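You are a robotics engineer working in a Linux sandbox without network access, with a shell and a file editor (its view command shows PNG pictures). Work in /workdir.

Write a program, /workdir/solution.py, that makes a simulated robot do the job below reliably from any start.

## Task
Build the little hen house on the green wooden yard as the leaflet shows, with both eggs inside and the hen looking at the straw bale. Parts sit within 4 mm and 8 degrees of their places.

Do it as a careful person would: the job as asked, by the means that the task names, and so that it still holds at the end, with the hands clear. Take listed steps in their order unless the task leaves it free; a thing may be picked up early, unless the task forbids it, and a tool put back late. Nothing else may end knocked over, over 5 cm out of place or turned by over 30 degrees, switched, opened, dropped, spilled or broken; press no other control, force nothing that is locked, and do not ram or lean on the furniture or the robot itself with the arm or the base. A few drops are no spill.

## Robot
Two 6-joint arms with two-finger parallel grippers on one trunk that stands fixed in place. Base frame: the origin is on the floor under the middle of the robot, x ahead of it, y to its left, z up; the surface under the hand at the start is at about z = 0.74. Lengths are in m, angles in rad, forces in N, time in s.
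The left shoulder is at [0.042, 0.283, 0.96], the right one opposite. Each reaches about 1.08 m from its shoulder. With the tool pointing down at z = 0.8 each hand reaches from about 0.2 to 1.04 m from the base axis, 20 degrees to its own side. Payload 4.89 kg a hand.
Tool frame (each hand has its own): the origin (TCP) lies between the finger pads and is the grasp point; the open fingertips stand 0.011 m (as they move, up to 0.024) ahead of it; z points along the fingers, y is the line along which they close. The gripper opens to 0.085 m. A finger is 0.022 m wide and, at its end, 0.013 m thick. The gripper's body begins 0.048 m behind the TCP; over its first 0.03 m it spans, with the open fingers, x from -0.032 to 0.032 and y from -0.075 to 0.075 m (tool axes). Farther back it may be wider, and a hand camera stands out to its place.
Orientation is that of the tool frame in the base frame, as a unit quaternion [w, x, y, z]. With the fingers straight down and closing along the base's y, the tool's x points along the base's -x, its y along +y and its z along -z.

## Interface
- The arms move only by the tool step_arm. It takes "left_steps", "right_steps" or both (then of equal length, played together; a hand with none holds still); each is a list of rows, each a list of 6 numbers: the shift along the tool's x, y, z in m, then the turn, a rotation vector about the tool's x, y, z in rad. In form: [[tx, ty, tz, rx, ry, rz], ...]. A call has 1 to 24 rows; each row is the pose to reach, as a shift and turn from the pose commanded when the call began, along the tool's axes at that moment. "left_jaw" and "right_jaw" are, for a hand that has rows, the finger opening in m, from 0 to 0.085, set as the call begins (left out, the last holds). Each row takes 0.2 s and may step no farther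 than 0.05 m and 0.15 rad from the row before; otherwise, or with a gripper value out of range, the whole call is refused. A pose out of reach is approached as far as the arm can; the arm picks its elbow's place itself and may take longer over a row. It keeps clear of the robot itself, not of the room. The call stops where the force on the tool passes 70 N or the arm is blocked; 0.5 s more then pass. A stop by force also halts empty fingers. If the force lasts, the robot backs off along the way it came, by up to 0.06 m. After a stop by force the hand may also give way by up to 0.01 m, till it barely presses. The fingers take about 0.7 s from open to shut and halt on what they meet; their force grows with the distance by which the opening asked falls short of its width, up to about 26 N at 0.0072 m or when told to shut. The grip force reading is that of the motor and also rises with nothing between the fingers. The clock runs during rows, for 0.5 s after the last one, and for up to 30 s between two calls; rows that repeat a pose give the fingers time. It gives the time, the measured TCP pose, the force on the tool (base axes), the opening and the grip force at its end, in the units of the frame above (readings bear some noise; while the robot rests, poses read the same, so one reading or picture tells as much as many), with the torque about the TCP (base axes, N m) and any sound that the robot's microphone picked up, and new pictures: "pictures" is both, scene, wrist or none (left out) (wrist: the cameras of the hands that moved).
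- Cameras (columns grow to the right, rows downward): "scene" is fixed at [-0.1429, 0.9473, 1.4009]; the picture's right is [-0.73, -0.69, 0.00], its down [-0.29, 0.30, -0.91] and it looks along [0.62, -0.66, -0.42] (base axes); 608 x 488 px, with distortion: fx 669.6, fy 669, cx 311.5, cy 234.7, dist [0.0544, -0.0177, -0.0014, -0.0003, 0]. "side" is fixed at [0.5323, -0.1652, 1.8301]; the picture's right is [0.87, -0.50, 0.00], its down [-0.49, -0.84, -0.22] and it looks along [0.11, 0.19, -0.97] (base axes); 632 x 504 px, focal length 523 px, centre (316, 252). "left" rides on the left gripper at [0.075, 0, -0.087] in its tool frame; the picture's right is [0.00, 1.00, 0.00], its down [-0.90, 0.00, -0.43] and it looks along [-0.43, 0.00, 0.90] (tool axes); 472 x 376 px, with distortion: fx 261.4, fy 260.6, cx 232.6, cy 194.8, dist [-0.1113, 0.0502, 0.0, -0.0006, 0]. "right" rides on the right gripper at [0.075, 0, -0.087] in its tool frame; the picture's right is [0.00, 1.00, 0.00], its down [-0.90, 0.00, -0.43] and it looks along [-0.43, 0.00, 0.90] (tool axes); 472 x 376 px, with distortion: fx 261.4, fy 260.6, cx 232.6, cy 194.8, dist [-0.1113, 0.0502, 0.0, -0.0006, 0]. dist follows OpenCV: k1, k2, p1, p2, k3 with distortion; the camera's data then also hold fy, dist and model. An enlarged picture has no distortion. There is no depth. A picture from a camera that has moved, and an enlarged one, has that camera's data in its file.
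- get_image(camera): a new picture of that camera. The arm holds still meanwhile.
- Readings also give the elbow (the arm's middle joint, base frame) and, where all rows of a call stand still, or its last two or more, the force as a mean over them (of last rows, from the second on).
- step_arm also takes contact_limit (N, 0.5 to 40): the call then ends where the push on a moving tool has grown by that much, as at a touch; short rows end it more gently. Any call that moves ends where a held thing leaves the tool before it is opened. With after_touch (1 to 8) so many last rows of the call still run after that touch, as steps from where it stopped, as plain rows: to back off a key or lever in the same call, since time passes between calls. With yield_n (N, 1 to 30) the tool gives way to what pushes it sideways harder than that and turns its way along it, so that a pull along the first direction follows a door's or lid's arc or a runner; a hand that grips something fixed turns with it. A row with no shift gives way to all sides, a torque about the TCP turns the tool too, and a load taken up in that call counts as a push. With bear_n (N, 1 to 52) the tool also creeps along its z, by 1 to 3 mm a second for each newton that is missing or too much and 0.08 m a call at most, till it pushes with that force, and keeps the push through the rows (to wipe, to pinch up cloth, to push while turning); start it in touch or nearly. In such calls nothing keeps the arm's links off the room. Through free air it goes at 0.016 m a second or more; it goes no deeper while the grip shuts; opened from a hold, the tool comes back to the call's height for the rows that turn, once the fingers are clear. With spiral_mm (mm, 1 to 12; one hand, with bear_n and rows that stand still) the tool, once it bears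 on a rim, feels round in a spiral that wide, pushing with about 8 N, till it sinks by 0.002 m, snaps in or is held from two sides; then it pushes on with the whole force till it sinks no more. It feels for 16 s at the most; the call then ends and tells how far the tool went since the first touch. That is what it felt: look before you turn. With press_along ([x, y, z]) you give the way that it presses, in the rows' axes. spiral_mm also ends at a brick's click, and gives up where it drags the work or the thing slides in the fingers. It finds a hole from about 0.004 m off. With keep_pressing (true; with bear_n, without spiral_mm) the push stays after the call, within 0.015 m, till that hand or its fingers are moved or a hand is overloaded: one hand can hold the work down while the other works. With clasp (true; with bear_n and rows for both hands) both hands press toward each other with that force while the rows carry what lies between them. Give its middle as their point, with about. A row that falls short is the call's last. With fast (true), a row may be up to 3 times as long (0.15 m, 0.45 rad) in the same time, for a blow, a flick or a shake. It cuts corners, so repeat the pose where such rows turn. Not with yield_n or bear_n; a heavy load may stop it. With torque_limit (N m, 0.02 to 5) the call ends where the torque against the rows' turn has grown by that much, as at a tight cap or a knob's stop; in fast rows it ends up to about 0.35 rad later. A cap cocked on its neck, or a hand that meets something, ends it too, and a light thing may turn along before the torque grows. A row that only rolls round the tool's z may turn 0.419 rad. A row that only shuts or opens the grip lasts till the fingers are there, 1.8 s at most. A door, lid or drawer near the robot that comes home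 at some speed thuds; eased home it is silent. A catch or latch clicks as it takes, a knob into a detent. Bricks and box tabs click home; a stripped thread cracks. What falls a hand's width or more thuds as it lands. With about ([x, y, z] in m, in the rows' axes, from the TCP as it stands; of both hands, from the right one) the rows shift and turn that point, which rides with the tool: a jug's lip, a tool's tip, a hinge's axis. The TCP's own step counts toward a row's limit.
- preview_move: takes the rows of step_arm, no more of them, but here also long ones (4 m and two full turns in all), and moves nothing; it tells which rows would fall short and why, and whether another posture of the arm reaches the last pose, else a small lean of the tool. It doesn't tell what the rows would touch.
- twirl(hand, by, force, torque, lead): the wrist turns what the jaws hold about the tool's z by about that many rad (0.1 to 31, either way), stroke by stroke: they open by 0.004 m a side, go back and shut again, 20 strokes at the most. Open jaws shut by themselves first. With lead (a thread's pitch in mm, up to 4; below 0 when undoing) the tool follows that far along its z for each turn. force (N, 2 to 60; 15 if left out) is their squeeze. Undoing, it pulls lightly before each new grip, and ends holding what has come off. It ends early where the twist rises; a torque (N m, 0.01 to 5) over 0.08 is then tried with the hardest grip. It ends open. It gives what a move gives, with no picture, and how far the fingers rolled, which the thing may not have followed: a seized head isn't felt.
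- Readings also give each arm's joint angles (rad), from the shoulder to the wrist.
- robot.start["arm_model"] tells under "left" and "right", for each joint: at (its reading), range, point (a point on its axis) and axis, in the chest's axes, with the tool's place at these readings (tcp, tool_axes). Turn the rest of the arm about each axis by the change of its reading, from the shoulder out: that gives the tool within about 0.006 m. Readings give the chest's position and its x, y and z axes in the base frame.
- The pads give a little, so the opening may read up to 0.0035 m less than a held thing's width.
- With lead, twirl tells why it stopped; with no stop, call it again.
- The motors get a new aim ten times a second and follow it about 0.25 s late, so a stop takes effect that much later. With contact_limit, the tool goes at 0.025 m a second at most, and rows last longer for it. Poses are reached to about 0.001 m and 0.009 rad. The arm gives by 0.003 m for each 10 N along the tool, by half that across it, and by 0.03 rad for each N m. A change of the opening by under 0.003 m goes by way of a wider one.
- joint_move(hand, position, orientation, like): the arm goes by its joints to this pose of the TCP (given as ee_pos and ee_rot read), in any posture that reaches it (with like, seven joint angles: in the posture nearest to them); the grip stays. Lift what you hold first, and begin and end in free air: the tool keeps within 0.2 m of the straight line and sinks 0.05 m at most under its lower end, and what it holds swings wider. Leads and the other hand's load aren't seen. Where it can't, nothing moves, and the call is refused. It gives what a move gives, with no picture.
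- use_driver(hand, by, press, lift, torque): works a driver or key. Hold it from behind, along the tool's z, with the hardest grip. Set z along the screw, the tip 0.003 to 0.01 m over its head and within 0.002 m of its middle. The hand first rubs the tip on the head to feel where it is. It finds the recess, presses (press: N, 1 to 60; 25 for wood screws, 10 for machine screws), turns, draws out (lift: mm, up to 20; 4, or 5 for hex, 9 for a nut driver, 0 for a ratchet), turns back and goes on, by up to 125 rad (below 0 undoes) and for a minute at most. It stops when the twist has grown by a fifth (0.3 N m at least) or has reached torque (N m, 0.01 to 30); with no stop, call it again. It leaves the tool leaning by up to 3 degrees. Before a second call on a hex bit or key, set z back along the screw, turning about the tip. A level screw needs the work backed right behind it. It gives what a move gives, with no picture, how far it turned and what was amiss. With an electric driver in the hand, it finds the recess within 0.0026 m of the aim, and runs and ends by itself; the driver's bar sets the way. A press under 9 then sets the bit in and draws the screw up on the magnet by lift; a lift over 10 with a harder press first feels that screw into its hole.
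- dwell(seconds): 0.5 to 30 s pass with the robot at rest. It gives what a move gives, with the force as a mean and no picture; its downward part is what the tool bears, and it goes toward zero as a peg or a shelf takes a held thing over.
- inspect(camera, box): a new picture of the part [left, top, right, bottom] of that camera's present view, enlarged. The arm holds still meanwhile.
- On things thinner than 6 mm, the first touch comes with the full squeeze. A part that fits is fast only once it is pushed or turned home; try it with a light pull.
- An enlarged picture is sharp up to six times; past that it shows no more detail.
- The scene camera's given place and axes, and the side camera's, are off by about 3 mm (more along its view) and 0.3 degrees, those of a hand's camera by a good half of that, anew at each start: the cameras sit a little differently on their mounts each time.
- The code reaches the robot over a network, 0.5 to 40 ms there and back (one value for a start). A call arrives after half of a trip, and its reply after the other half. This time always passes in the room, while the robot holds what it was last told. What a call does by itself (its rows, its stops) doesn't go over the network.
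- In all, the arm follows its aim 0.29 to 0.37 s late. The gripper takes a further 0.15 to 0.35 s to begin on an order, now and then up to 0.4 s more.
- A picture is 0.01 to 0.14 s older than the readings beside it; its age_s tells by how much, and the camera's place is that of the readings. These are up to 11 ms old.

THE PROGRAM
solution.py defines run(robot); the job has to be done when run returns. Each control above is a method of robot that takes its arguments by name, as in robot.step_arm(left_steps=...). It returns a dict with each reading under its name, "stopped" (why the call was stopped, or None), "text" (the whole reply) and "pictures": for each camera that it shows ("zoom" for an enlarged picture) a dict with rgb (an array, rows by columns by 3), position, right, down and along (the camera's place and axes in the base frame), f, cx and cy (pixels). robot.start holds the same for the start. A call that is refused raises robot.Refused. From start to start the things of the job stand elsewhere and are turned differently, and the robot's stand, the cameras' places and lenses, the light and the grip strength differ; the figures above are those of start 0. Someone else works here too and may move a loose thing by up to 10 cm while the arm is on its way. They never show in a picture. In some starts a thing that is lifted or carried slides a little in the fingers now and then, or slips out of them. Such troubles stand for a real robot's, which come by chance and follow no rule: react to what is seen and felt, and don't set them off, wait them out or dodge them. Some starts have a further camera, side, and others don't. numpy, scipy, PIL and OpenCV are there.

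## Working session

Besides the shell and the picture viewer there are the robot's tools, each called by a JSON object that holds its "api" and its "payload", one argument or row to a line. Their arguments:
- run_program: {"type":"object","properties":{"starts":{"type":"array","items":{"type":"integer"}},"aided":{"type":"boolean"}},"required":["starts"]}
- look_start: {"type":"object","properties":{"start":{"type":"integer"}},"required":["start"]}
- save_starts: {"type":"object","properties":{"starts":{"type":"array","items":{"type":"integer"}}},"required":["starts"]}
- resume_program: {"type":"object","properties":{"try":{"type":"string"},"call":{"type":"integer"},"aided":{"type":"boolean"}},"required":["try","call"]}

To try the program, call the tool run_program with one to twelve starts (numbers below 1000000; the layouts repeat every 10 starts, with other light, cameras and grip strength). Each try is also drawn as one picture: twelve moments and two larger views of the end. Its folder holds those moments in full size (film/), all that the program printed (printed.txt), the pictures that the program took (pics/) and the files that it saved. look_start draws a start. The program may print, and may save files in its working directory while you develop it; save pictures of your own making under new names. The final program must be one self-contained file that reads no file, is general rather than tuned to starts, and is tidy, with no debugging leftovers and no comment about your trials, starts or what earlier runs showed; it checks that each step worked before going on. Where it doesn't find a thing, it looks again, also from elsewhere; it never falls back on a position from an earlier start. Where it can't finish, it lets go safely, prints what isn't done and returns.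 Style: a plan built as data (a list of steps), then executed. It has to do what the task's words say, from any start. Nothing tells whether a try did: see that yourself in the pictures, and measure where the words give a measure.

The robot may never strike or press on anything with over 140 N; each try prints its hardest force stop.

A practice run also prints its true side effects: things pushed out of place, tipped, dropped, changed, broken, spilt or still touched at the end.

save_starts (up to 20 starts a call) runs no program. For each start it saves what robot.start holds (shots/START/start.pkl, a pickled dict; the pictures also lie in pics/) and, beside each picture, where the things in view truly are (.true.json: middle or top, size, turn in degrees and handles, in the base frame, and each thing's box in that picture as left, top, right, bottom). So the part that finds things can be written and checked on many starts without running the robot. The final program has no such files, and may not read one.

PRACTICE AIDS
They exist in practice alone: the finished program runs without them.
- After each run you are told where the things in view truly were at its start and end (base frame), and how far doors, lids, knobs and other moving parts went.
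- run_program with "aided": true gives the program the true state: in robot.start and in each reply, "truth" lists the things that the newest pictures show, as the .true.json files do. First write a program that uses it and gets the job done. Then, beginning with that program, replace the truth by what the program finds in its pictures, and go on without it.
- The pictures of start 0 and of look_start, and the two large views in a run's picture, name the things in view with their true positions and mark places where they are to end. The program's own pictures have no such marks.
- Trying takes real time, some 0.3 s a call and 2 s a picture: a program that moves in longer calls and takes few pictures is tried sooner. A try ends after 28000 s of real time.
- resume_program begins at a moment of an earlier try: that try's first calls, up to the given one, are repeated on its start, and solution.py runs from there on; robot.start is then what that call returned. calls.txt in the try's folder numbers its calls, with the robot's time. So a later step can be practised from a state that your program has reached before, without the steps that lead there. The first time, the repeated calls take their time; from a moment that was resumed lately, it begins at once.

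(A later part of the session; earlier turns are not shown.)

```bash
cd /workdir && cat src/20_parts.py src/25_plan.py; cat dev/debug.py dev/dv.py dev/e6.py dev/t16.py dev/ed.py dev/lg2.sh
```

```text
# ---------------------------------------------------------------- the kit, in mm

class Part(Shape):
    """A kind of part.

    pinches: where fingers can close on it, each as (direction, width, point midway between the pads);
    rounds: the same for its solids that are round about z, each as (direction, width, the solid's index);
    twins: the poses that lay the part onto itself; depth: how far it sinks into its place."""

    def __init__(self, name, *solids, twins, depth, pinches=(), rounds=()):
        super().__init__(*solids)
        self.name, self.twins, self.depth, self.pinches, self.rounds = name, twins, depth * MM, pinches, rounds


def about_z(count):
    return [turn(Z, 360 * k / count) for k in range(count)]


def either_way_up(height):
    return about_z(2) + [shift_mm(z=height) @ turn(axis, 180) for axis in (X, Y)]


def wall(name, length, *features, holes=()):
    return Part(name, Solid(box(length, 4, (0, 79)), PINK, holes), *features, depth=81,
                pinches=[(Y, 4, (0, 0, 0)), (Z, 79, (0, 0, 39.5))], twins=about_z(2) if features else either_way_up(79))


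def disc(radius, height, thickness, colour):
    return Solid(sheet(ring(radius) + (0, height), thickness), colour)


CORNERS = list(itertools.product((-1, 1), repeat=2))
BOARD_TOP, TABLE_TOP = -25.5, -33.5

YARD = Shape(
    Solid(moved(slab(220, 240, (BOARD_TOP, 0), 6), -35), GREEN,
          [Solid(moved(box(18.7, 18.7, (-17, 0)), 50 * x, 60 * y)) for x, y in CORNERS]
          + [Solid(box(39, 69, (-6, 0))), Solid(moved(box(15, 20.9, (-12, 0)), -105, -60)),
             Solid(moved(box(29.2, 45.2, (-8, 0)), -105, 65))]),
    Solid(box((-143, -55), 40, (0, 0.1)), WOOD))
BRACKETS = Shape(*[Solid(moved(box(a, b, (BOARD_TOP, -15.5)), x * (119 - a / 2) - 35, y * (129 - b / 2)), WOOD)
                   for x, y in CORNERS for a, b in ((38, 8), (8, 38))])
GROUND = Shape(Solid(box((-165, 175), 840, (TABLE_TOP, BOARD_TOP))), Solid(box((-200, 500), 1800, (-80, TABLE_TOP))))
POST_RACK, WALL_RACK, TRAY = (Shape(Solid(box(*size, (0, 17)), GREY)) for size in ((285, 42), (160, 260), (128, 148)))
PATCH = Shape(Solid(box(240, 240, (0, 20))))
LEAFLET = Shape(Solid(sheet([(0, 0), (150, 260), (160, 260), (160, -8), (5, -8)], 420), GREY))

NEST = Part(
    'nest', Solid(slab(38, 68, (0, 20), 2), ORANGE, [Solid(moved(lathe((12.3, 20), (12.3, 12)), 0, y)) for y in (-16, 16)]),
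    pinches=[(X, 38, (0, 0, 0)), (Y, 68, (0, 0, 0)), (Z, 20, (0, 0, 10))], twins=about_z(2), depth=6)
EGG = Part(
    'egg', Solid(lathe((3.9, 0), (7.5, 1.5), (10.1, 4), (11.8, 7.5), (12.6, 11.6), (12.5, 16), (11.7, 20.4), (10.2, 24.5), (8.3, 28),
                       (5.9, 30.5), (2.9, 32), sides=18), GREY),
    rounds=[(X, 25, 0)], twins=about_z(6), depth=8)
POST = Part(
    'post', Solid(box(18, 18, (0, 17)), GREY), Solid(box(8.2, 8.2, (17, 98)), GREY),
    *[Solid(moved(box(6.5, 6.5, (17, 98)), 5.75 * x, 5.75 * y), GREY) for x, y in CORNERS],
    Solid(lathe((2.9, 98), (2.9, 104), (1.7, 107), sides=12), WOOD),
    pinches=[(X, 18, (0, 0, 0))], twins=about_z(4), depth=17)
PLAIN_WALL = wall('plain wall', 110)
WINDOW_WALL = wall('window wall', 90, disc(16, 52.5, 4.2, GREY), disc(12, 52.5, 4.4, ANY))
DOOR_WALL = wall('doorway wall', 110, Solid(box(56, 4, (0, 62)), GREY, [Solid(box(48, 4, (0, 58)))]),
                 holes=[Solid(box(56, 4, (0, 62)))])
FRAME = Part(
    'ceiling frame',
    Solid(box(124, 144, (0, 10)), WOOD,
          [Solid(box(68, 88, (0, 10)))] + [Solid(moved(box(4.6, 61.3, (0, 10)), x)) for x in (-50, 50)]
          + [Solid(moved(lathe((3.7, 0), (3.7, 10), sides=12), 50 * x, 60 * y)) for x, y in CORNERS]),
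    pinches=[(X, 28, (48, 0, 0)), (Y, 28, (0, 58, 0)), (Z, 10, (0, 0, 5))], twins=either_way_up(10), depth=9)
GABLE = Part(
    'gable', Solid(sheet([(-74, 0), (74, 0), (0, 50)], 4), YELLOW), Solid(box(60, 4, (-9, 0)), YELLOW), disc(8, 20, 4.2, GREY),
    pinches=[(Y, 4, (0, 0, 0)), (Z, 59, (0, 0, 20.5))], twins=about_z(2), depth=9)
ROOF = Part(
    'roof',
    *[Solid([(x, side * y, z) for x in (-72, 72) for y, z in ((0, 0), (86, -58), (88, -55), (0, 4.4))], BLUE) for side in (-1, 1)],
    Solid(box(144, 16, (-1, 24.5)), GREY, [Solid(lathe((3.4, 11.5), (3.4, 24.5), sides=12))]),
    Solid([(x, y, z) for x in (-46, 46) for y, z in ((0, 0), (20.7, -14), (-20.7, -14))], WOOD),
    pinches=[(Y, 16, (0, 0, 0)), (unit(np.array([0, 58, 86])), 3.6, (0, 0, 2.2))], twins=about_z(2), depth=14)
BALE = Part(
    'straw bale', Solid(cushion(28, 44, 30, 2.1), YELLOW),
    pinches=[(X, 28, (0, 0, 0)), (Y, 44, (0, 0, 0)), (Z, 30, (0, 0, 15))], twins=either_way_up(30), depth=8)
HEN = Part(
    'hen', Solid(sheet(ring(22.4, 16.4, 24) + (0, 32.2), 13.2), ORANGE), Solid(box(19, 13.6, (0.3, 18)), ORANGE),
    Solid(sheet([(-22.5, 33.8), (-29.7, 53.2), (-29, 55.6), (-20.3, 56.5), (-10.4, 41.5)], 13), ORANGE),
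    Solid(sheet([(5.8, 44), (7.7, 56.6), (10.4, 61.5), (14.8, 63.2), (19.6, 61.7), (23.2, 58.5), (23, 54), (21, 38)], 13), ORANGE),
    Solid(sheet([(8.3, 61), (8.3, 65.8), (10.6, 68.2), (22.2, 68.2), (24.4, 65.8), (24.4, 61)], 4.2), ORANGE),
    Solid(sheet([(23, 53), (23, 58), (31.4, 54.7)], 5), YELLOW),
    pinches=[(Y, 14, (0, 0, 0)), (X, 45, (0, 0, 0))], twins=about_z(1), depth=12)
VANE = Part(
    'weather vane', Solid(lathe(*[(9 * np.cos(a), 9 * np.sin(a)) for a in np.linspace(-51, 80, 8) * DEG], sides=16), YELLOW),
    Solid(lathe((3, -7), (3, -16.5), (1.8, -19), sides=12), WOOD), Solid(lathe((2, 8), (2, 23), sides=12), YELLOW),
    Solid(box((-18, 14), 3, (21, 25)), YELLOW), Solid(sheet([(14, 16), (14, 30), (26, 23)], 3), YELLOW),
    Solid(sheet([(-26, 16), (-26, 30), (-17.5, 25), (-17.5, 21)], 3), YELLOW),
    pinches=[(Y, 3, (0, 0, 0))], rounds=[(X, 6, 1)] + [(turn(Y, tilt)[:3, 0], 18, 0) for tilt in (0, -20, 20)],
    twins=about_z(1), depth=12)

# What each holder's slots can take, and how it stands there.
SEATS = {
    POST_RACK: {POST: [shift_mm(x, 0, 4) for x in (-112.5, -37.5, 37.5, 112.5)]},
    WALL_RACK: {GABLE: [shift_mm(0, y, 17.5) for y in range(-110, 111, 44)],
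                **{part: [shift_mm(0, y, 3.5) @ turn(X, lean) for y in range(-110, 111, 44) for lean in (-3, 3)]
                   for part in (DOOR_WALL, WINDOW_WALL, PLAIN_WALL)}},
    TRAY: {EGG: [shift_mm(36 * x, 46 * y, 12) for x, y in CORNERS],
           HEN: [shift_mm(36 * x, 34 * y, 5) @ turn(Z, way) for x, y in CORNERS for way in (-90, 90)],
           VANE: [shift_mm(36 * x, 34 * y, 24) @ turn(Z, way) for x, y in CORNERS for way in (0, 90, 180, 270)]}}


def tip_depth(opening):
    """How far ahead of the TCP the fingertips stand."""
    return np.sqrt(0.0575 ** 2 - (opening / 2 - 0.0057) ** 2) - 0.033


@functools.lru_cache(maxsize=None)
def gripper(opening, padding):
    """The hand in its tool frame, for an opening in whole mm. All that lies behind the fingers is thickened by a padding."""
    pad, tip = opening / 2, tip_depth(opening * MM) / MM

    def padded(points, across):
        return np.vstack([moved(points, *corner) for corner in box(2 * padding, across, 2 * padding)])

    def side(width, *outline):
        return np.array([(x, y, z) for x in (-width / 2, width / 2) for y, z in outline])

    finger = side(22, (pad, tip), (pad + 7.5, tip), (pad + 13.5, tip - 6), (pad + 13.5, tip - 40), (pad, tip - 40))
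    links = [side(30, (pad + 1, tip - 40), (pad + 15, tip - 38), (pad + 33, tip - 47), (pad + 33, tip - 57), (pad + 3, tip - 57)),
             side(39, (pad + 2.5, tip - 46), (pad + 16, tip - 46), (21, -84), (7, -84)),
             side(26, (62, -35), (76, -35), (71, -95), (40, -92), (40, -78))]
    body = [box(60, 46, (-102, -48)) + box(64, 84, (-102, -78)), lathe((39, -102), (39, -170), sides=12),
            box((-57, -30), 36, (-124, -84)),
            box((62, 99), 36, (-118, -91)) + box((75, 90), 36, (-91, -84)) + box((35, 40), 12, (-128, -116))]
    halves = [finger] + [padded(link, (0, padding)) for link in links]
    return Shape(*[Solid(half * (1, sign, 1)) for half in halves for sign in (-1, 1)],
                 *[Solid(padded(points, 2 * padding)) for points in body])


def hand_at(tool, opening, padding=0):
    return Thing(gripper(int(np.clip(round(opening / MM), 0, 85)), padding), tool)


# ---------------------------------------------------------------- the leaflet's steps

@dataclass(eq=False)
class Step:
    """Put a part at a place, given in the yard's frame.

    `on` names the steps whose parts receive it, `under` the step whose part shuts it in."""
    name: str
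    part: Part
    place: np.ndarray
    on: tuple = ()
    under: str = ''


def at(x, y, z, yaw=0):
    return shift_mm(x, y, z) @ turn(Z, yaw)


# The yard's frame has its origin on the yard under the middle of the house; the path leads to the front along -x.
POSTS = ('back left post', 'back right post', 'front left post', 'front right post')
PLAN = [
    Step('nest', NEST, at(0, 0, -6), under='ceiling frame'),
    Step('left egg', EGG, at(0, 16, 6), on=('nest',), under='ceiling frame'),
    Step('right egg', EGG, at(0, -16, 6), on=('nest',), under='ceiling frame'),
    Step('back left post', POST, at(50, 60, -17), under='ceiling frame'),
    Step('back right post', POST, at(50, -60, -17), under='ceiling frame'),
    Step('front left post', POST, at(-50, 60, -17), under='ceiling frame'),
    Step('front right post', POST, at(-50, -60, -17), under='ceiling frame'),
    Step('back wall', PLAIN_WALL, at(50, 0, 0, yaw=90), on=POSTS[:2], under='ceiling frame'),
    Step('left wall', WINDOW_WALL, at(0, 60, 0), on=POSTS[::2], under='ceiling frame'),
    Step('right wall', WINDOW_WALL, at(0, -60, 0), on=POSTS[1::2], under='ceiling frame'),
    Step('front wall', DOOR_WALL, at(-50, 0, 0, yaw=90), on=POSTS[2:], under='ceiling frame'),
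    Step('ceiling frame', FRAME, at(0, 0, 81), on=POSTS, under='roof'),
    Step('back gable', GABLE, at(50, 0, 91, yaw=90), on=('ceiling frame',), under='roof'),
    Step('front gable', GABLE, at(-50, 0, 91, yaw=90), on=('ceiling frame',), under='roof'),
    Step('roof', ROOF, at(0, 0, 141), on=('back gable', 'front gable')),
    Step('straw bale', BALE, at(-105, 65, -8)),
    Step('hen', HEN, at(-105, -60, -12, yaw=90)),
    Step('weather vane', VANE, at(0, 0, 172.5, yaw=-90), on=('roof',)),
]


# ======== DEV ONLY: logging ========
import time, pickle, os, traceback
np.set_printoptions(precision=2, suppress=True, linewidth=200)
_T0 = time.time(); _LOG = open('log.txt', 'w', buffering=1); _N = [0]; _B = [None]; _D = [0]
os.makedirs('ov', exist_ok=True)
def _nm(s): return getattr(s, 'name', None) or ([k for k, v in globals().items() if v is s] + ['?'])[0]
def _log(*a):
    b = _B[0]
    _LOG.write('%4.0f/%4.0f ' % (b.arms[0].body.reply['clock'] if b else 0, time.process_time()) + ' ' * _D[0] + ' '.join(str(x) for x in a) + '\n')
def _rel(m):
    b = _B[0]; m = inverse(b.yard.pose) @ m if b and b.yard else m
    return '%s tilt %.1f yaw %.1f' % ((m[:3, 3] / MM).round(1), angle(m[:3, 2], Z), heading(m[:3, 0]))
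def _overlay(view, things, scene):
    im = (np.clip(view.rgb, 0, 1) * 255).astype(np.uint8)
    for t in things:
        for p in view.project(outline(t, view, list(scene) + list(things), 350)[0]):
            cv2.circle(im, tuple(np.round(p * 8).astype(int)), 5, (255, 0, 0) if t.shape.colour not in (ORANGE, PINK) else (0, 255, 255), -1, cv2.LINE_AA, 3)
    return im
def _save(tag, things, views, scene):
    if not views: return ''
    _N[0] += 1; name = 'ov/%03d_%s' % (_N[0], tag.replace(' ', '_'))
    ims = [_overlay(v, things, scene) for v in views[:12]]; cols = min(4, len(ims)); h, w = ims[0].shape[:2]
    W = np.zeros((h * ((len(ims) + cols - 1) // cols), w * cols, 3), np.uint8)
    for k, i in enumerate(ims): W[k // cols * h:k // cols * h + h, k % cols * w:k % cols * w + w] = i[:h, :w]
    cv2.imwrite(name + '.jpg', W[..., ::-1], [cv2.IMWRITE_JPEG_QUALITY, 88])
    pack = lambda ts: [([k for k, v in globals().items() if v is t.shape and k.isupper()] + [None])[0] for t in ts]
    pickle.dump(dict(things=list(zip(pack(things), [t.pose for t in things])), scene=list(zip(pack(scene), [t.pose for t in scene])),
        views=[dict(png=cv2.imencode('.webp', (np.clip(v.rgb, 0, 1) * 255 + .5).astype(np.uint8), [cv2.IMWRITE_WEBP_QUALITY, 97])[1], pose=v.pose, f=v.f, middle=v.middle, camera=v.camera,
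                    hands=[(round(2000 * h.shape.solids[1].low[1]), h.pose) for h in v.hands]) for v in views]), open(name + '.pkl', 'wb'))
    return name
_inside = [0]; _measure, _rated, _fit = measure, rated, fit
def measure(thing, views, scene, leeway, axes=np.eye(3)):
    before = Thing(thing.shape, thing.pose); _inside[0] += 1
    r = _measure(thing, views, scene, leeway, axes); _inside[0] -= 1
    if not _inside[0]:
        _log('measure', _nm(thing.shape), 'share %.2f w %.0f' % (r.share, r.weight), 'moved', (thing.centre - before.centre) @ axes / MM, difference(thing.pose, before.pose)[3:] @ axes / DEG, _rel(thing.pose), _save(_nm(thing.shape), [thing], views, scene))
    return r
def rated(things, views, scene, leeway):
    _inside[0] += 1; r = _rated(things, views, scene, leeway); _inside[0] -= 1
    if r: _log('rated', [(_nm(t.shape)[:4], round(l.weight), round(float(l.share), 2)) for t, l in r[:5]], _rel(r[0][0].pose), _save('r_' + _nm(r[0][0].shape), [r[0][0]], views, scene) if len(set(t.shape for t in things)) == 1 and things[0].shape not in (POST,) else '')
    return r
def fit(things, views, scene, unknowns, searches):
    _fit(things, views, scene, unknowns, searches)
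    if not _inside[0]: _log('fit', *[np.r_[u.twist[:3] / MM, u.twist[3:] / DEG] for u in unknowns], _save('fit', things, views, scene))
_likeness = likeness
def likeness(thing, views, scene):
    r = _likeness(thing, views, scene)
    if not _inside[0]: _log('like', _nm(thing.shape), '%.2f %.0f' % (r.share, r.weight))
    return r
def _wrap(cls, name, show=lambda *a, **k: '', after=None):
    f = getattr(cls, name)
    def g(self, *a, **k):
        _log(name, show(self, *a, **k)); _D[0] += 1
        try: r = f(self, *a, **k)
        except Trouble as t: _log('TROUBLE', t); raise
        finally: _D[0] -= 1
        if after: _log(name, '->', after(self, r))
        return r
    setattr(cls, name, g)
def _tell(t): return 'lean %.0f>%.0f cam %.0f' % (angle(t[:3, 2], -Z), heading(t[:3, 2]), heading(t[:3, 0]))
for _n in ('find_yard', 'follow_yard', 'recover', 'find_lost', 'review', 'hand_over', 'put_aside', 'finish'): _wrap(Builder, _n)
_wrap(Builder, 'survey', after=lambda s, r: [(_nm(t.shape), _rel(t.pose)) for t in s.fixed[3:]] + [t.shape.name[:4] for t in s.loose])
_wrap(Builder, 'find', lambda s, p, *a: p.name, lambda s, r: r)
_wrap(Builder, 'build', lambda s, step: '======== ' + step.name + ' call %d' % _CALLS[0])
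_wrap(Builder, 'pick_up', lambda s, p, **k: '%s cost %.0f(%.0f) w %.0f tip %s %s' % (p.arm.side, p.cost, p.grasp.cost, p.grasp.width / MM, (apply(p.grasp.tool, (0, 0, tip_depth(p.grasp.width))) / MM).round(), _tell(p.tool)), lambda s, r: 'width %.1f' % (r.width / MM))
_wrap(Builder, 'insert', lambda s, a, t: _tell(t), lambda s, r: r)
_CALLS = [0]; _follow = Arm.follow
def _f(self, poses, jaw=None, rest=0, **o):
    z0 = self.tool; r = _follow(self, poses, jaw, rest, **o); rep = self.body.reply
    if o.get('contact_limit') == 4 and not r: _log('reach', self.side[0], 'off aim', difference(self.aim, self.tool)[:3] @ self.tool[:3, :3] / MM)
    if r or (self.held and o):
        _log('move', self.side[0], {k: v for k, v in o.items() if k != 'press_along'}, 'tip' if self.held else 'tool', _rel(self.tool @ self.held.pose if self.held else self.tool), 'F', rep[self.side + '_ft_force'], 'w %.1f' % (self.width / MM), (rep['stopped'] or '').split('): ', 1)[-1].replace("the force on the tool changed by as much as was asked; the commanded pose now lies on the row's line, as far along as the tool got", 'CONTACT'))
    if 'out of reach' in rep['text'] or 'sound' in rep['text'] or 'heard' in rep['text']: _log('TEXT', [l for l in rep['text'].split('\n') if ': [' not in l and not l.startswith(('clock', 'left_', 'right_'))])
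    return r
Arm.follow = _f
class _Abort(Exception): pass
_LIMIT = [3600, 4500]
class _Counting:
    def __init__(self, robot): self.r = robot; self.start = robot.start; self.Refused = robot.Refused
    def __getattr__(self, n):
        def g(**k):
            if _B[0] and (_B[0].arms[0].body.reply['clock'] > _LIMIT[0] or time.time() - _T0 > _LIMIT[1] or os.path.exists('/workdir/STOP')): raise _Abort()
            _CALLS[0] += 1; return getattr(self.r, n)(**k)
        return g
_key = lambda t: (next(k for k, v in globals().items() if v is t.shape and k.isupper()), t.pose)
_build = Builder.build
def _b(self, step):
    pickle.dump(dict(fixed=[_key(t) for t in self.fixed], loose=[_key(t) for t in self.loose], built={n: _key(t) for n, t in self.built.items()}, clock=self.arms[0].body.reply['clock'],
        arms=[(a.aim, a.jaw, a.mount, a.gains, _key(a.held) if a.held else None, self.sources.get(a)) for a in self.arms]), open('state_%04d.pkl' % _CALLS[0], 'wb'))
    return _build(self, step)
Builder.build = _b
def _restore(robot, folder):
    import glob
    first = pickle.load(open(folder + '/start.pkl', 'rb')); now = robot.start
    f = min(glob.glob(folder + '/state_*.pkl'), key=lambda f: abs(pickle.load(open(f, 'rb'))['clock'] - now['clock'])); s = pickle.load(open(f, 'rb'))
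    c = _Counting(robot); c.start = first; b = Builder(c); mk = lambda k: Thing(globals()[k[0]], k[1])
    if 'left_ee_pos' not in now: now = robot.dwell(seconds=0.5); _CALLS[0] += 1
    b.arms[0].body.reply = now; _CALLS[0] += int(f[-8:-4]); pickle.dump(first, open('start.pkl', 'wb'))
    b.fixed, b.loose, b.built = [mk(k) for k in s['fixed']], [mk(k) for k in s['loose']], {n: mk(k) for n, k in s['built'].items()}; b.yard = b.fixed[0]
    for a, (aim, jaw, mount, gains, held, src) in zip(b.arms, s['arms']): a.aim, a.jaw, a.mount, a.gains, a.held, b.sources[a] = aim, jaw, mount, gains, mk(held) if held else None, src
    return b
def run(robot):
    cv2.setNumThreads(1)
    if 'RESUME' in globals(): b = _B[0] = _restore(robot, RESUME); b.recover = lambda: delattr(b, 'recover')
    else: pickle.dump(dict(robot.start), open('start.pkl', 'wb')); b = _B[0] = Builder(_Counting(robot))
    try:
        (EXPERIMENT(b) if 'EXPERIMENT' in globals() else b.work()); b.finish()
    except _Abort: print('DEV ABORT')
    except Exception: _log(traceback.format_exc()); raise
    finally:
        for n, t in b.built.items(): _log('END', n, (t.centre - apply(b.yard.pose @ STEPS[n].place, t.shape.centre)) / MM, '%.1f' % turn_between(t.pose, b.yard.pose @ STEPS[n].place))
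        _log('yard', b.yard.pose[:3, 3] / MM if b.yard else None, 'real %.0f' % (time.time() - _T0), 'calls', _CALLS[0], 'MB', __import__('resource').getrusage(0).ru_maxrss // 1024)
import pickle,glob,sys,time,os
for _f in sorted(glob.glob('/workdir/src/*.py')): exec(compile(open(_f).read(),_f,'exec'))
np.set_printoptions(precision=2,suppress=True,linewidth=200)
def camera_pose(p): return squared(pose(p['position'], np.c_[p['right'], p['down'], p['along']]))
def quat2R(q): return Rotation.from_quat([q[1],q[2],q[3],q[0]]).as_matrix()
def overlay(view,things,scene=(),scale=1,count=2500):
    im=cv2.resize((np.clip(view.rgb,0,1)*255).astype(np.uint8),None,fx=scale,fy=scale,interpolation=cv2.INTER_CUBIC)
    for t in things:
        pts=outline(t,view,list(scene)+list(things),count)[0]
        for p in ((view.project(pts)+0.5)*scale-0.5): cv2.circle(im,tuple(np.round(p*8).astype(int)),6,(255,0,0) if t.shape.colour not in(ORANGE,PINK) else (0,255,255),-1,cv2.LINE_AA,3)
    return im
def sheet_png(ims,out='/workdir/v/m.png',cols=4):
    w=max(i.shape[1] for i in ims);h=max(i.shape[0] for i in ims);cols=min(cols,len(ims))
    W=np.zeros((h*((len(ims)+cols-1)//cols),w*cols,3),np.uint8)
    for k,i in enumerate(ims): W[k//cols*h:k//cols*h+i.shape[0],k%cols*w:k%cols*w+i.shape[1]]=i
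    cv2.imwrite(out,W[...,::-1])
MOUNTS={'left':MOUNT.copy(),'right':MOUNT.copy()}
def tool_of(p,h): return pose(p['reply'][h+'_ee_pos'],quat2R(p['reply'][h+'_ee_rot']))
def load(f,h=None):
    p=pickle.load(open(f if f.endswith('pkl') else f+'.pkl','rb')); h=h or p['side']; hands=[]
    if h+'_ee_pos' in p['reply']:
        tool=pose(p['reply'][h+'_ee_pos'],camera_pose(p)[:3,:3]@MOUNT[:3,:3].T)
        hands=[hand_at(tool_of(p,s),p['reply'][s+'_width']) for s in('left','right')]
    else: tool=camera_pose(p)@inverse(shift(0,0,-0.0015*(h=='right'))@MOUNT)
    v=View(p,tool@MOUNTS[h],h,hands); v.p=p; v.tool=tool; return v
def rectify(v,frame,xr,zr,s=0.1,grid=10):
    X_,Z_=np.meshgrid(np.arange(*xr,s),np.arange(zr[1],zr[0],-s))
    px=v.project(apply(frame,np.dstack([X_,0*X_,Z_])*MM))
    im=(np.clip(v.sample(v.rgb,px),0,1)*255).astype(np.uint8)
    for x in range(int(np.ceil(xr[0]/grid))*grid,xr[1],grid):
        u=int((x-xr[0])/s); im[::3,u]=(0,255,255); cv2.putText(im,str(x),(u+2,10),0,.4,(0,0,255))
    for z in range(int(np.ceil((zr[0]+1)/grid))*grid,zr[1],grid):
        u=int((zr[1]-z)/s); im[u,::3]=(0,255,255); cv2.putText(im,str(z),(0,u-2),0,.4,(0,0,255))
    return im
def dataset(n):
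    """views of a survey run, with calibrated mounts"""
    D=glob.glob(f'/workdir/runs/01[01]_start{n}')[0]+'/'
    truth=pickle.load(open(D+'truth.pkl','rb')); truth=truth['things'] if isinstance(truth,dict) else truth
    H,m=pickle.load(open(D+'cal.pkl','rb')); MOUNTS.update(m)
    names=[os.path.basename(f)[:-4] for f in sorted(glob.glob(D+'*.pkl')) if 'truth' not in f and 'cal.' not in f]
    return H,{k:load(D+k) for k in names},truth
NAMES={'grooved post':(POST,0),'plain wall':(PLAIN_WALL,0),'window wall':(WINDOW_WALL,0),'doorway wall':(DOOR_WALL,0),'ceiling frame':(FRAME,90),'roof gable':(GABLE,0),'hen house roof':(ROOF,90),'nesting block':(NEST,90),'wooden egg':(EGG,0)}
def truth_things(H,tr):
    out=[Thing(YARD,H),Thing(TRAY,H@shift(-.081,-.336,-.0255)),Thing(WALL_RACK,H@shift(.083,-.280,-.0255)),Thing(POST_RACK,H@shift(-.0025,.177,-.0255)),
         Thing(HEN,H@shift(-.117,-.370,-.0215)@turn(Z,-90))]
    for t in tr:
        if t['name'] in NAMES: s,y=NAMES[t['name']]; out.append(Thing(s,shift(*t['centre'])@turn(Z,t['yaw']+y)@shift(*-s.centre)))
    return out
def nm(s): return getattr(s,'name',None) or [k for k,v in globals().items() if v is s][0]
def scene_of(n):
    H,l=pickle.load(open('/workdir/dev/scenes.pkl','rb'))[n]
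    return H,[Thing(globals()[k],p) for k,p in l]
def fake_body():
    class R: start=pickle.load(open('/workdir/shots/0/start.pkl','rb'))
    return Body(R)
def tell(t): return 'lean %2.0f>%4.0f cam %4.0f'%(angle(t[:3,2],-Z),heading(t[:3,2]),heading(t[:3,0]))
def load_ov(f):
    d=pickle.load(open(f,'rb')); vs=[]
    for v in d['views']:
        o=View.__new__(View); o.rgb=cv2.imdecode(v['png'],1).astype(np.float32)/255; o.pose=v['pose']; o.f=v['f']; o.middle=v['middle']; o.camera=v['camera']
        o.size=np.array(o.rgb.shape[1::-1]); o.hands=[hand_at(p,w*MM) for w,p in v['hands']]; vs.append(o)
    mk=lambda l:[Thing(globals()[k],p) for k,p in l if k]
    return mk(d['things']),mk(d['scene']),vs
def restore(folder,call):
    class R: start=pickle.load(open(folder+'/start.pkl','rb'))
    b=Builder(R); s=pickle.load(open(folder+'/state_%04d.pkl'%call,'rb')); mk=lambda k: Thing(globals()[k[0]],k[1])
    b.fixed,b.loose,b.built=[mk(k) for k in s['fixed']],[mk(k) for k in s['loose']],{n:mk(k) for n,k in s['built'].items()}; b.yard=b.fixed[0]
    for a,(aim,jaw,mount,gains,held,src) in zip(b.arms,s['arms']):
        a.jaw,a.mount,a.gains,a.held=jaw,mount,gains,mk(held) if held else None; put(a,aim,jaw)
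    return b
def put(a,tool,w):
    r=a.body.reply=dict(a.body.reply); a.aim=tool; r[a.side+'_ee_pos']=tool[:3,3]; r[a.side+'_ee_rot']=np.roll(Rotation.from_matrix(tool[:3,:3]).as_quat(),1); r[a.side+'_width']=w
def rel(b,m):
    m=inverse(b.yard.pose)@m; return '%s tilt %.1f yaw %.1f'%((m[:3,3]/MM).round(1),angle(m[:3,2],Z),heading(m[:3,0]))
_START = int(os.getcwd().split('start')[-1]); _RNG = np.random.default_rng(_START); _LIMIT[:] = 5200, 6600
_SETS = [['nest', 'back gable', 'hen'], ['left egg', 'ceiling frame', 'weather vane'], ['back left post', 'roof', 'straw bale'],
         ['right egg', 'front wall', 'front gable'], ['front right post', 'left wall', 'hen']]
_TODROP = set(globals().get('DROPS') or _SETS[_START % 5]); _ARMED = [None]; _STEP = [None]
_b2 = Builder.build
def _b3(self, step):
    _STEP[0] = step
    if self.troubles[step] >= 6:
        _log('DEV SKIP', step.name); print('DEV SKIP', step.name)
        self.built[step.name] = Thing(step.part, self.place(step)); self.unseen.add(step.name)
        for a in self.arms:
            if a.held: self.put_aside(a)
        return
    return _b2(self, step)
Builder.build = _b3
_g2 = Builder.grip
def _g3(self, pick, *a):
    _g2(self, pick, *a)
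    if _STEP[0].name in _TODROP: _TODROP.remove(_STEP[0].name); _ARMED[0] = [pick.arm.aim[2, 3] + _RNG.uniform(0.04, 0.14), int(_RNG.integers(5, 11))]
Builder.grip = _g3
_f2 = Arm.follow
def _f3(self, poses, jaw=None, rest=0, **o):
    if _ARMED[0] and self.held:
        for i, p in enumerate(poses):
            _ARMED[0][1] -= not o
            if p[2, 3] > _ARMED[0][0] or _ARMED[0][1] < 0:
                _ARMED[0] = None
                if i: _f2(self, poses[:i], **o)
                _log('DEV DROP', self.held.shape.name, _rel(self.tool @ self.held.pose)); print('DEV DROP', self.held.shape.name)
                _f2(self, poses[i:i + 4], jaw=self.width + 0.008); _f2(self, [self.aim], jaw=0, rest=1)
                self.body.reply['stopped'] = 'the held thing left the tool'
                return True
    return _f2(self, poses, jaw, rest, **o)
Arm.follow = _f3
exec(open('/workdir/dev/dv.py').read())
cv2.setNumThreads(1)
b=restore('/workdir/runs/'+sys.argv[1],int(sys.argv[2])); step=b.to_do[0] if len(sys.argv)<4 else STEPS[sys.argv[3]]
place=Thing(step.part,b.place(step))
def show(p,t=None): return '%s cost %.0f(%.0f) w %.0f tip %s z %s %s'%(p.arm.side[0],p.cost,p.grasp.cost,p.grasp.width/MM,(apply(p.grasp.tool,(0,0,tip_depth(p.grasp.width)))/MM).round(),p.grasp.tool[:3,2].round(2),tell(p.tool))
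for thing in [t for t in b.loose if t.shape is step.part]:
    print(step.name,rel(b,thing.pose),'gap %.1f'%(gap(thing,[t for t in b.scene if t is not thing],.01)/MM)); t0=time.process_time()
    for tag,things,n in (('direct',[thing,place],1),('pick',[thing],8),('place',[place],8)):
        for p in best_picks(b.arms,things,b.scene,n): print(' ',tag,show(p))
    print('  cpu',time.process_time()-t0)
    firsts=best_picks(b.arms,[thing],b.scene,8); r=relay(firsts,place,b.meeting_spots(),b.scene)
    print('  relay',r and [show(p) for p in r],time.process_time()-t0)
def sub(f,a,b,n=1):
    f=F(f); s=open(f).read(); assert s.count(a)>=1,(f,a); assert n==0 or s.count(a)==1,('many',f,a); open(f,'w').write(s.replace(a,b))
def F(f):
    import glob
    return f if '/' in f else glob.glob(f'/workdir/src/{f}*')[0]
def redef(f,name,new):
    """replace a def/class (any indent) by name"""
    import re
    f=F(f); L=open(f).read().split('\n')
    i=next(k for k,l in enumerate(L) if re.match(r'\s*(def|class) %s\b'%name,l)); ind=len(L[i])-len(L[i].lstrip())
    j=i+1
    while j<len(L) and (not L[j].strip() or len(L[j])-len(L[j].lstrip())>ind): j+=1
    while not L[j-1].strip(): j-=1
    L[i:j]=new.strip('\n').split('\n') if new.strip() else []
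    open(f,'w').write('\n'.join(L))
#!/bin/bash
# terse log: dev/lg2.sh run from n
grep -v "^.\{10\} *like\|  fit \[\|follow_yard\|find_lost\| recover\| review\|reach [lr]" runs/$1/log.txt | awk '/ review /{r=1} {print}' | sed "s/{'contact_limit': \([0-9]*\)}/cl\1/; s/  */ /g; s/ov\///; s/F \[[^]]*\] //; s/moved \[[^]]*\] \[[^]]*\] //; s/'//g" | awk -v p="$2" -v n="${3:-60}" '$0~p&&!s{s=1} s&&c++<n' | cut -c1-${W:-170}
```

```bash
cd /workdir && cat src/40_robot.py; sed -n 1,270p src/10_shapes.py | grep -n "^def \|^class \|    def \|^[A-Z_, ]* = "
```

```text
# ---------------------------------------------------------------- the robot

DOWN = turn(Y, 180)
MOUNT = shift(0.075, 0, -0.087) @ turn(Y, -25.45) @ turn(Z, 90)
OPEN = 0.085
SKYLINE = 0.87  # nothing that lies or stands loose on the table is higher than this
PADDING = 7     # mm that the bulk of a hand keeps off things, over and above what its fingers keep
LINK = 0.07     # no link of an arm reaches farther than this from its skeleton


class Trouble(Exception):
    """A step went wrong in a way that looking again may mend."""


class Chain:
    """The kinematics of a six-joint arm in its elbow-up posture."""

    def __init__(self, model, chest, sign):
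        points, across = np.array(model['point']) + chest, np.array(model['axis'][1])
        self.sign, self.base, self.limits = sign, points[0], np.delete(model['range'], 2, axis=0)
        inboard = (self.base - points) @ across
        flat = points + inboard[:, None] * across
        self.upper, self.fore = norm(flat[3] - flat[1]), norm(flat[4] - flat[3])
        self.offset, self.wrist = inboard[5], norm((flat[6] - flat[5])[:2])
        self.hand = points[5, 2] - model['tcp'][2] - chest[2]

    def angles(self, tools):
        """The joint angles that come nearest to a tool pose, or to each of many."""
        x, y, z, position = np.moveaxis(tools[..., :3, :], (-1, -2), (0, 1))
        reach = (position.T - self.hand * z.T - self.base).T
        bearing = np.arctan2(reach[1], reach[0]) + np.arcsin(np.clip(self.offset / np.hypot(reach[0], reach[1]), -1, 1))

        def outward(vector):
            return vector[0] * np.cos(bearing) + vector[1] * np.sin(bearing)

        pitch = np.arctan2(outward(z), -z[2])
        out, up = outward(reach) - self.wrist * np.cos(pitch), reach[2] - self.wrist * np.sin(pitch)
        elbow = np.arccos(np.clip((out ** 2 + up ** 2 - self.upper ** 2 - self.fore ** 2) / (2 * self.upper * self.fore), -1, 1))
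        shoulder = np.arctan2(out, up) - np.arctan2(self.fore * np.sin(elbow), self.upper + self.fore * np.cos(elbow))
        tilt = np.arccos(np.clip(self.sign * (z[0] * np.sin(bearing) - z[1] * np.cos(bearing)), -1, 1))
        roll = np.arctan2(*(outward(axis) * np.cos(pitch) + axis[2] * np.sin(pitch) for axis in (y, -x)))
        return np.stack([-self.sign * bearing, shoulder, elbow, shoulder + elbow + pitch, tilt, -self.sign * roll], -1)

    def allows(self, angles, ease=1.0):
        """Whether the joints stay off their ends and the arm isn't stretched or folded, with an ease from 0 to 1."""
        inside = np.all(np.abs(angles - self.limits.mean(1)) < np.ptp(self.limits, axis=1) / 2 - 0.04 - 0.11 * ease, axis=-1)
        elbow, tilt = angles[..., 2], angles[..., 4]
        return inside & (elbow > 0.15 + 0.2 * ease) & (elbow < 2.5) & (np.abs(np.cos(tilt)) < 0.95 - 0.03 * ease)

    def forward(self, angles):
        """The tool's pose and the arm's skeleton at some joint angles."""
        bearing, shoulder, elbow, roll = -self.sign * angles[0], angles[1], angles[1] + angles[2], -self.sign * angles[5]
        outward, across = np.array([np.cos(bearing), np.sin(bearing), 0]), np.array([-np.sin(bearing), np.cos(bearing), 0])
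        joint = self.base + self.upper * (np.sin(shoulder) * outward + np.cos(shoulder) * Z)
        end = joint + self.fore * (np.sin(elbow) * outward + np.cos(elbow) * Z)
        axis, inboard = np.cos(angles[3] - elbow) * outward + np.sin(angles[3] - elbow) * Z, -self.offset * across
        z = np.sin(angles[4]) * np.cross(across, axis) - self.sign * np.cos(angles[4]) * across
        x = -np.cos(roll) * axis - np.sin(roll) * np.cross(z, axis)
        centre = end + inboard + self.wrist * axis
        skeleton = [self.base + inboard, joint + inboard, joint, end, end + inboard, centre, centre + 0.06 * z]
        return pose(centre + self.hand * z, np.c_[x, np.cross(z, x), z]), np.array(skeleton)


class Posture:
    """The space that an arm takes up, with its hand and what that holds."""

    def __init__(self, chain, angles, opening, held=None):
        self.tool, skeleton = chain.forward(angles)
        self.balls = np.vstack([np.linspace(a, b, count, endpoint=False)
                                for a, b, count in zip(skeleton, skeleton[1:], (8, 2, 8, 3, 2, 2))] + [skeleton[-1]])
        self.load = [Thing(held.shape, self.tool @ held.pose)] if held else []
        self.opening, self.things = opening, [hand_at(self.tool, opening, PADDING)] + self.load

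    @property
    def hand(self):
        return hand_at(self.tool, self.opening)

    @property
    def lowest(self):
        return min(thing.corners[:, 2].min() for thing in self.things)

    def room(self, scene, limit):
        """The room between all this and some things, up to a limit."""
        for thing in self.things:
            limit = gap(thing, scene, limit)
        return link_room(self.balls[:17], self.things, link_room(self.balls, scene, limit))

    def arm_room(self, other, limit):
        """The room between the links of this arm and all of another one, and the other way round."""
        limit = min(limit, norm(self.balls[:, None] - other.balls).min() - 2 * LINK)
        return link_room(self.balls, other.things, link_room(other.balls, self.things, limit))


def link_room(balls, things, limit):
    for thing in things:
        if limit > 0 and norm(balls - thing.centre).min() < thing.shape.radius + LINK + limit:
            limit = thing.shape.clearance(apply(inverse(thing.pose), balls), limit + LINK) - LINK
    return limit


class Arm:
    """One arm: its readings, its plain moves and its camera. `held` is the part in its fingers, in the tool frame."""

    def __init__(self, body, side, sign):
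        self.body, self.side, self.sign = body, side, sign
        self.chain = Chain(body.reply['arm_model'][side], np.array(body.reply['chest position']), sign)
        self.aim, self.jaw, self.held, self.mount, self.gains = self.tool, OPEN, None, MOUNT, np.ones(3)

    @property
    def other(self):
        return next(arm for arm in self.body.arms if arm is not self)

    @property
    def tool(self):
        reply = self.body.reply
        return pose(reply[f'{self.side}_ee_pos'], Rotation.from_quat(np.roll(reply[f'{self.side}_ee_rot'], -1)).as_matrix())

    @property
    def width(self):
        return self.body.reply[f'{self.side}_width']

    @property
    def now(self):
        return Posture(self.chain, self.chain.angles(self.tool), self.width, self.held)

    def posture(self, tool, opening, held=None, ease=1.0):
        """The arm at a tool pose; None where that is out of reach."""
        angles = self.chain.angles(tool)
        return Posture(self.chain, angles, opening, held) if self.chain.allows(angles, ease) else None

    def follow(self, poses, jaw=None, rest=0, **options):
        """Goes through tool poses, and tells whether the arm stopped before the last one."""
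        poses = list(poses) + [poses[-1]] * rest
        for first in range(0, len(poses), 24):
            steps = [inverse(self.aim) @ matrix for matrix in poses[first:first + 24]]
            rows = {f'{self.side}_steps': [np.r_[step[:3, 3], to_rotvec(step[:3, :3])].tolist() for step in steps]}
            if jaw is not None and first == 0:
                self.jaw = rows[f'{self.side}_jaw'] = float(np.clip(jaw, 0, OPEN))
            try:
                self.body.reply = reply = self.body.robot.step_arm(**rows, **options)
            except self.body.robot.Refused as refusal:
                raise Trouble(f'a move was refused: {refusal}') from refusal
            astray = reply['stopped'] or 'bear_n' in options or 'out of reach' in reply['text']
            self.aim = self.tool if astray else squared(self.aim @ steps[-1])
            if reply['stopped']:
                return True
        return False

    def slide(self, goal, pace=0.02, **options):
        """Goes straight to a pose, by a pace a row, and tells whether the arm stopped before it."""
        twist = difference(goal, self.aim)
        rows = int(max(norm(twist[:3]) / pace, norm(twist[3:]) / 0.1)) + 1
        return self.follow([nudged(self.aim, twist * (k + 1) / rows) for k in range(rows)], **options)

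    def settle(self, goal, tolerance, point=np.zeros(3)):
        """Corrects the aim till a point of the tool frame reads within a tolerance of where it is at the goal."""
        there = shift(*point)
        for _ in range(8):
            twist = difference(goal @ there, self.tool @ there)
            twist[3:] *= norm(twist[3:]) > 0.008
            if norm(twist[:3]) < tolerance and not twist[3:].any():
                return
            if self.slide(nudged(self.aim @ there, 0.75 * twist) @ inverse(there), rest=1):
                raise Trouble(f'the {self.side} arm was stopped')

    def set_jaw(self, opening):
        self.follow([self.aim], jaw=opening, rest=1)

    def check_hold(self):
        if self.width < 1.5 * MM or 'left the' in (self.body.reply['stopped'] or ''):
            raise Trouble(f'the {self.held.shape.name} slipped out of the fingers')

    def get_clear(self, scene):
        """Draws the hand off things that it stands close to: up if it holds a part, else back along the fingers or up."""
        for _ in range(6):
            goals = [shift(z=0.025) @ self.aim] + [self.aim @ shift(z=-0.025)] * (not self.held)
            options = [posture for goal in goals if (posture := self.posture(goal, self.width, self.held, ease=0))]
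            if self.now.room(scene, 0.01) > 2 * MM or not options:
                return
            self.slide(max(options[::-1], key=lambda posture: max(posture.room(scene, 0.02), 0)).tool, pace=0.005, contact_limit=15)

    def view(self, points=None):
        """A picture from the hand's camera, enlarged to show some points if they are given."""
        if points is None:
            picture = self.body.robot.get_image(camera=self.side)['pictures'][self.side]
        else:
            picture = self.body.robot.inspect(camera=self.side, box=self.box_around(points))['pictures']['zoom']
        axes = np.c_[picture['right'], picture['down'], picture['along']]
        tool = squared(pose(self.tool[:3, 3], axes @ MOUNT[:3, :3].T))
        return View(picture, tool @ self.mount, self.side, [hand_at(arm.tool, arm.width) for arm in self.body.arms], self.gains)

    def box_around(self, points):
        lens = self.body.lenses[self.side]
        local, size = apply(inverse(self.tool @ self.mount), points), np.array(lens['rgb'].shape[1::-1])
        flat = np.clip(local[:, :2] / np.maximum(local[:, 2:], 0.01), -1, 1)
        k1, k2 = lens.get('dist', (0, 0))[:2]
        square = (flat ** 2).sum(1, keepdims=True)
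        pixels = np.clip(lens['f'] * flat * (1 + k1 * square + k2 * square ** 2) + (lens['cx'], lens['cy']), 0, size)
        half = size / 2 * np.clip(((np.ptp(pixels, axis=0) + 24) / size).max(), 1 / 6, 1)
        middle = np.clip((pixels.min(0) + pixels.max(0)) / 2, half, size - half)
        return np.r_[middle - half, middle + half].round().astype(int).tolist()


class Body:
    """The whole robot and its latest readings."""

    def __init__(self, robot):
        self.robot, self.reply, self.lenses = robot, robot.start, robot.start['pictures']
        self.arms = [Arm(self, 'left', 1), Arm(self, 'right', -1)]


# ---------------------------------------------------------------- ways through the air

def reachable(arm, tool):
    """The pose, drawn toward the arm's base as far as it takes to reach it."""
    inward = unit((arm.chain.base - tool[:3, 3]) * (1, 1, 0))
    poses = (shift(*inward * distance) @ tool for distance in np.arange(0, 0.3, 0.01))
    return next((matrix for matrix in poses if arm.chain.allows(arm.chain.angles(matrix))), tool)


def straight_rows(chain, poses):
    """Joint angles in short steps along straight lines through some poses, with a rest at each."""
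    rows = []
    for start, end in zip(poses, poses[1:]):
        twist = difference(end, start)
        shares = np.linspace(0, 1, int(max(norm(twist[:3]) / 0.02, norm(twist[3:]) / 0.1)) + 2)[1:]
        if norm(twist) > 1e-4:
            rows += [chain.angles(nudged(start, twist * share)) for share in (*shares, 1)]
    return rows


def joint_rows(chain, poses):
    """Joint angles in short, even steps through some poses, with a rest at each."""
    rows = []
    for start, end in zip(poses, poses[1:]):
        one, other = chain.angles(start), chain.angles(end)
        tools = [chain.forward(angles)[0] for angles in np.linspace(one, other, 13)]
        steps = np.array([difference(a, b) for a, b in zip(tools, tools[1:])])
        count = int(12 * max(norm(steps[:, :3]).max() / 0.04, norm(steps[:, 3:]).max() / 0.13)) + 1
        rows += [*np.linspace(one, other, count + 1)[1:], other, other]
    return rows


def way(arm, goal, scene):
    """Postures that take an arm to a goal over the things of the scene and past the other arm; None if none do."""
    other, chain = arm.other.now, arm.chain
    obstacles = scene + other.things

    def posture(angles):
        return Posture(chain, angles, arm.width if arm.held else max(arm.width, arm.jaw), arm.held)

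    def room(there, limit):
        return there.arm_room(other, there.room(obstacles, limit))

    def clear(angles):
        there = posture(angles)
        wanted = min([0.012] + [0.7 * spare + 0.08 * norm(there.tool[:3, 3] - end.tool[:3, 3]) for end, spare in zip(ends, spares)])
        return chain.allows(angles, -0.2) and room(there, wanted) > 0.999 * wanted

    def climb(end, height):
        """Poses from an end of the way up to a height, after a step aside if there is no room straight above."""
        for aside in [(0, 0), *ring(0.04, sides=8), *ring(0.08, sides=8)]:
            beside = shift(*aside) @ end.tool
            poses = [end.tool, beside, reachable(arm, shift(z=max(height - end.lowest, 0)) @ beside)]
            if all(map(clear, straight_rows(chain, poses))):
                return poses
        return None

    def routes():
        if norm(goal[:3, 3] - arm.aim[:3, 3]) < 0.05:
            yield joint_rows(chain, [arm.aim, goal])
        top = max([SKYLINE] + [thing.corners[:, 2].max() for thing in scene if thing.shape is not LEAFLET])
        for height in sorted({SKYLINE + 0.02, top + 0.02, top + 0.08, top + 0.15}):
            if (up := climb(ends[0], height)) and (down := climb(ends[1], height)):
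                for vias in ([], [parking(arm)]) if height > top else ([],):
                    aloft = joint_rows(chain, [up[-1], *vias, down[-1]])
                    yield straight_rows(chain, up) + aloft + straight_rows(chain, down[::-1])

    ends = [posture(chain.angles(tool)) for tool in (arm.aim, goal)]
    spares = [max(room(end, 0.025), 0) for end in ends]
    if not spares[1] or not chain.allows(chain.angles(goal), 0):
        return None
    return next((list(map(posture, rows)) for rows in routes() if all(map(clear, rows))), None)


def parking(arm):
    """Where a hand waits, high up and on its own side."""
    return shift(0.5, 0.4 * arm.sign, 1.12) @ DOWN


def camera_at(eye, yaw, pitch):
    """The tool pose that puts the hand's camera at a place, looking toward yaw and by pitch off straight down."""
    tool = turn(Z, yaw) @ turn(Y, 25.45 - pitch) @ DOWN
    return shift(*eye - (tool @ MOUNT)[:3, 3]) @ tool


def viewpoints(arm, points, scene, eyes, distance):
    """Tool poses for a picture of some points, the best first: unhindered, and unlike the views from the given eyes."""
    centre, options = (points.min(0) + points.max(0)) / 2, []
    for yaw, pitch, reach in itertools.product(range(-180, 180, 20), (15, 35, 55), distance + np.array([0, 0.06, 0.12])):
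        direction = apply(turn(Z, yaw) @ turn(Y, -pitch), -Z)
        eye = centre - reach * direction
        tool = camera_at(eye, yaw, pitch + 10)
        if np.isfinite(cost := strain(arm, tool)) and hand_at(tool, OPEN).corners[:, 2].min() > SKYLINE:
            hidden = np.mean(cast(scene, eye, unit(points - eye))[0] < norm(points - eye) - 3 * MM)
            alike = sum(np.exp(-(angle(direction, unit(centre - other)) / 50) ** 2) for other in eyes)
            options.append((2 * hidden + alike + 2 * reach + 0.01 * cost + 0.001 * turn_between(tool, arm.aim), tool))
    return [tool for _, tool in sorted(options, key=lambda option: option[0])]


def strain(arm, tools):
    """How awkward tool poses are for an arm: leaning, far off, or with the camera turned away; endless if out of reach."""
    lean, outward = angle(tools[..., :3, 2], -Z), (tools[..., :3, 3] - arm.chain.base) * (1, 1, 0)
    cost = 0.3 * lean + 30 * norm(outward) + 2 * (unit(outward) * tools[..., :3, 0]).sum(-1)
    return np.where(arm.chain.allows(arm.chain.angles(tools)) & (lean < 92), cost, np.inf)
18:MM = 0.001
19:DEG = np.pi / 180
20:X, Y, Z = np.eye(3)
21:GREEN, BLUE, GREY, WOOD, PINK, YELLOW, ORANGE, ANY = range(8)
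26:def pose(position=(0, 0, 0), rotation=np.eye(3)):
32:def shift(x=0.0, y=0.0, z=0.0):
36:def shift_mm(x=0.0, y=0.0, z=0.0):
40:def from_rotvec(vector):
44:def to_rotvec(rotation):
48:def turn(axis, degrees):
52:def squared(matrix):
57:def inverse(matrix):
61:def apply(matrix, points):
65:def nudged(matrix, twist):
70:def difference(goal, matrix):
75:def turn_between(one, other):
80:def norm(vectors):
84:def unit(vectors):
88:def heading(vector):
92:def angle(one, other):
96:def swing(start, end):
103:class Solid:
106:    def __init__(self, points, colour=ANY, holes=()):
123:    def span(self, origin, rays):
131:    def cast(self, origin, rays):
141:    def distance(self, points):
152:class Shape:
155:    def __init__(self, *solids):
162:    def wire(self):
168:    def distance(self, points):
171:    def clearance(self, points, limit):
181:def within(points, low, high, margin):
188:class Thing:
193:    def centre(self):
197:    def corners(self):
201:def gap(thing, others, limit):
213:def cast(things, origin, rays):
218:    def passing(centre, radius, directions):
237:def box(x, y, z):
242:def moved(points, x=0.0, y=0.0, z=0.0):
246:def ring(a, b=None, sides=20):
251:def lathe(*profile, sides=20):
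256:def sheet(outline, thickness):
261:def cushion(length, width, height, rounding):
267:def slab(length, width, heights, rounding):
```

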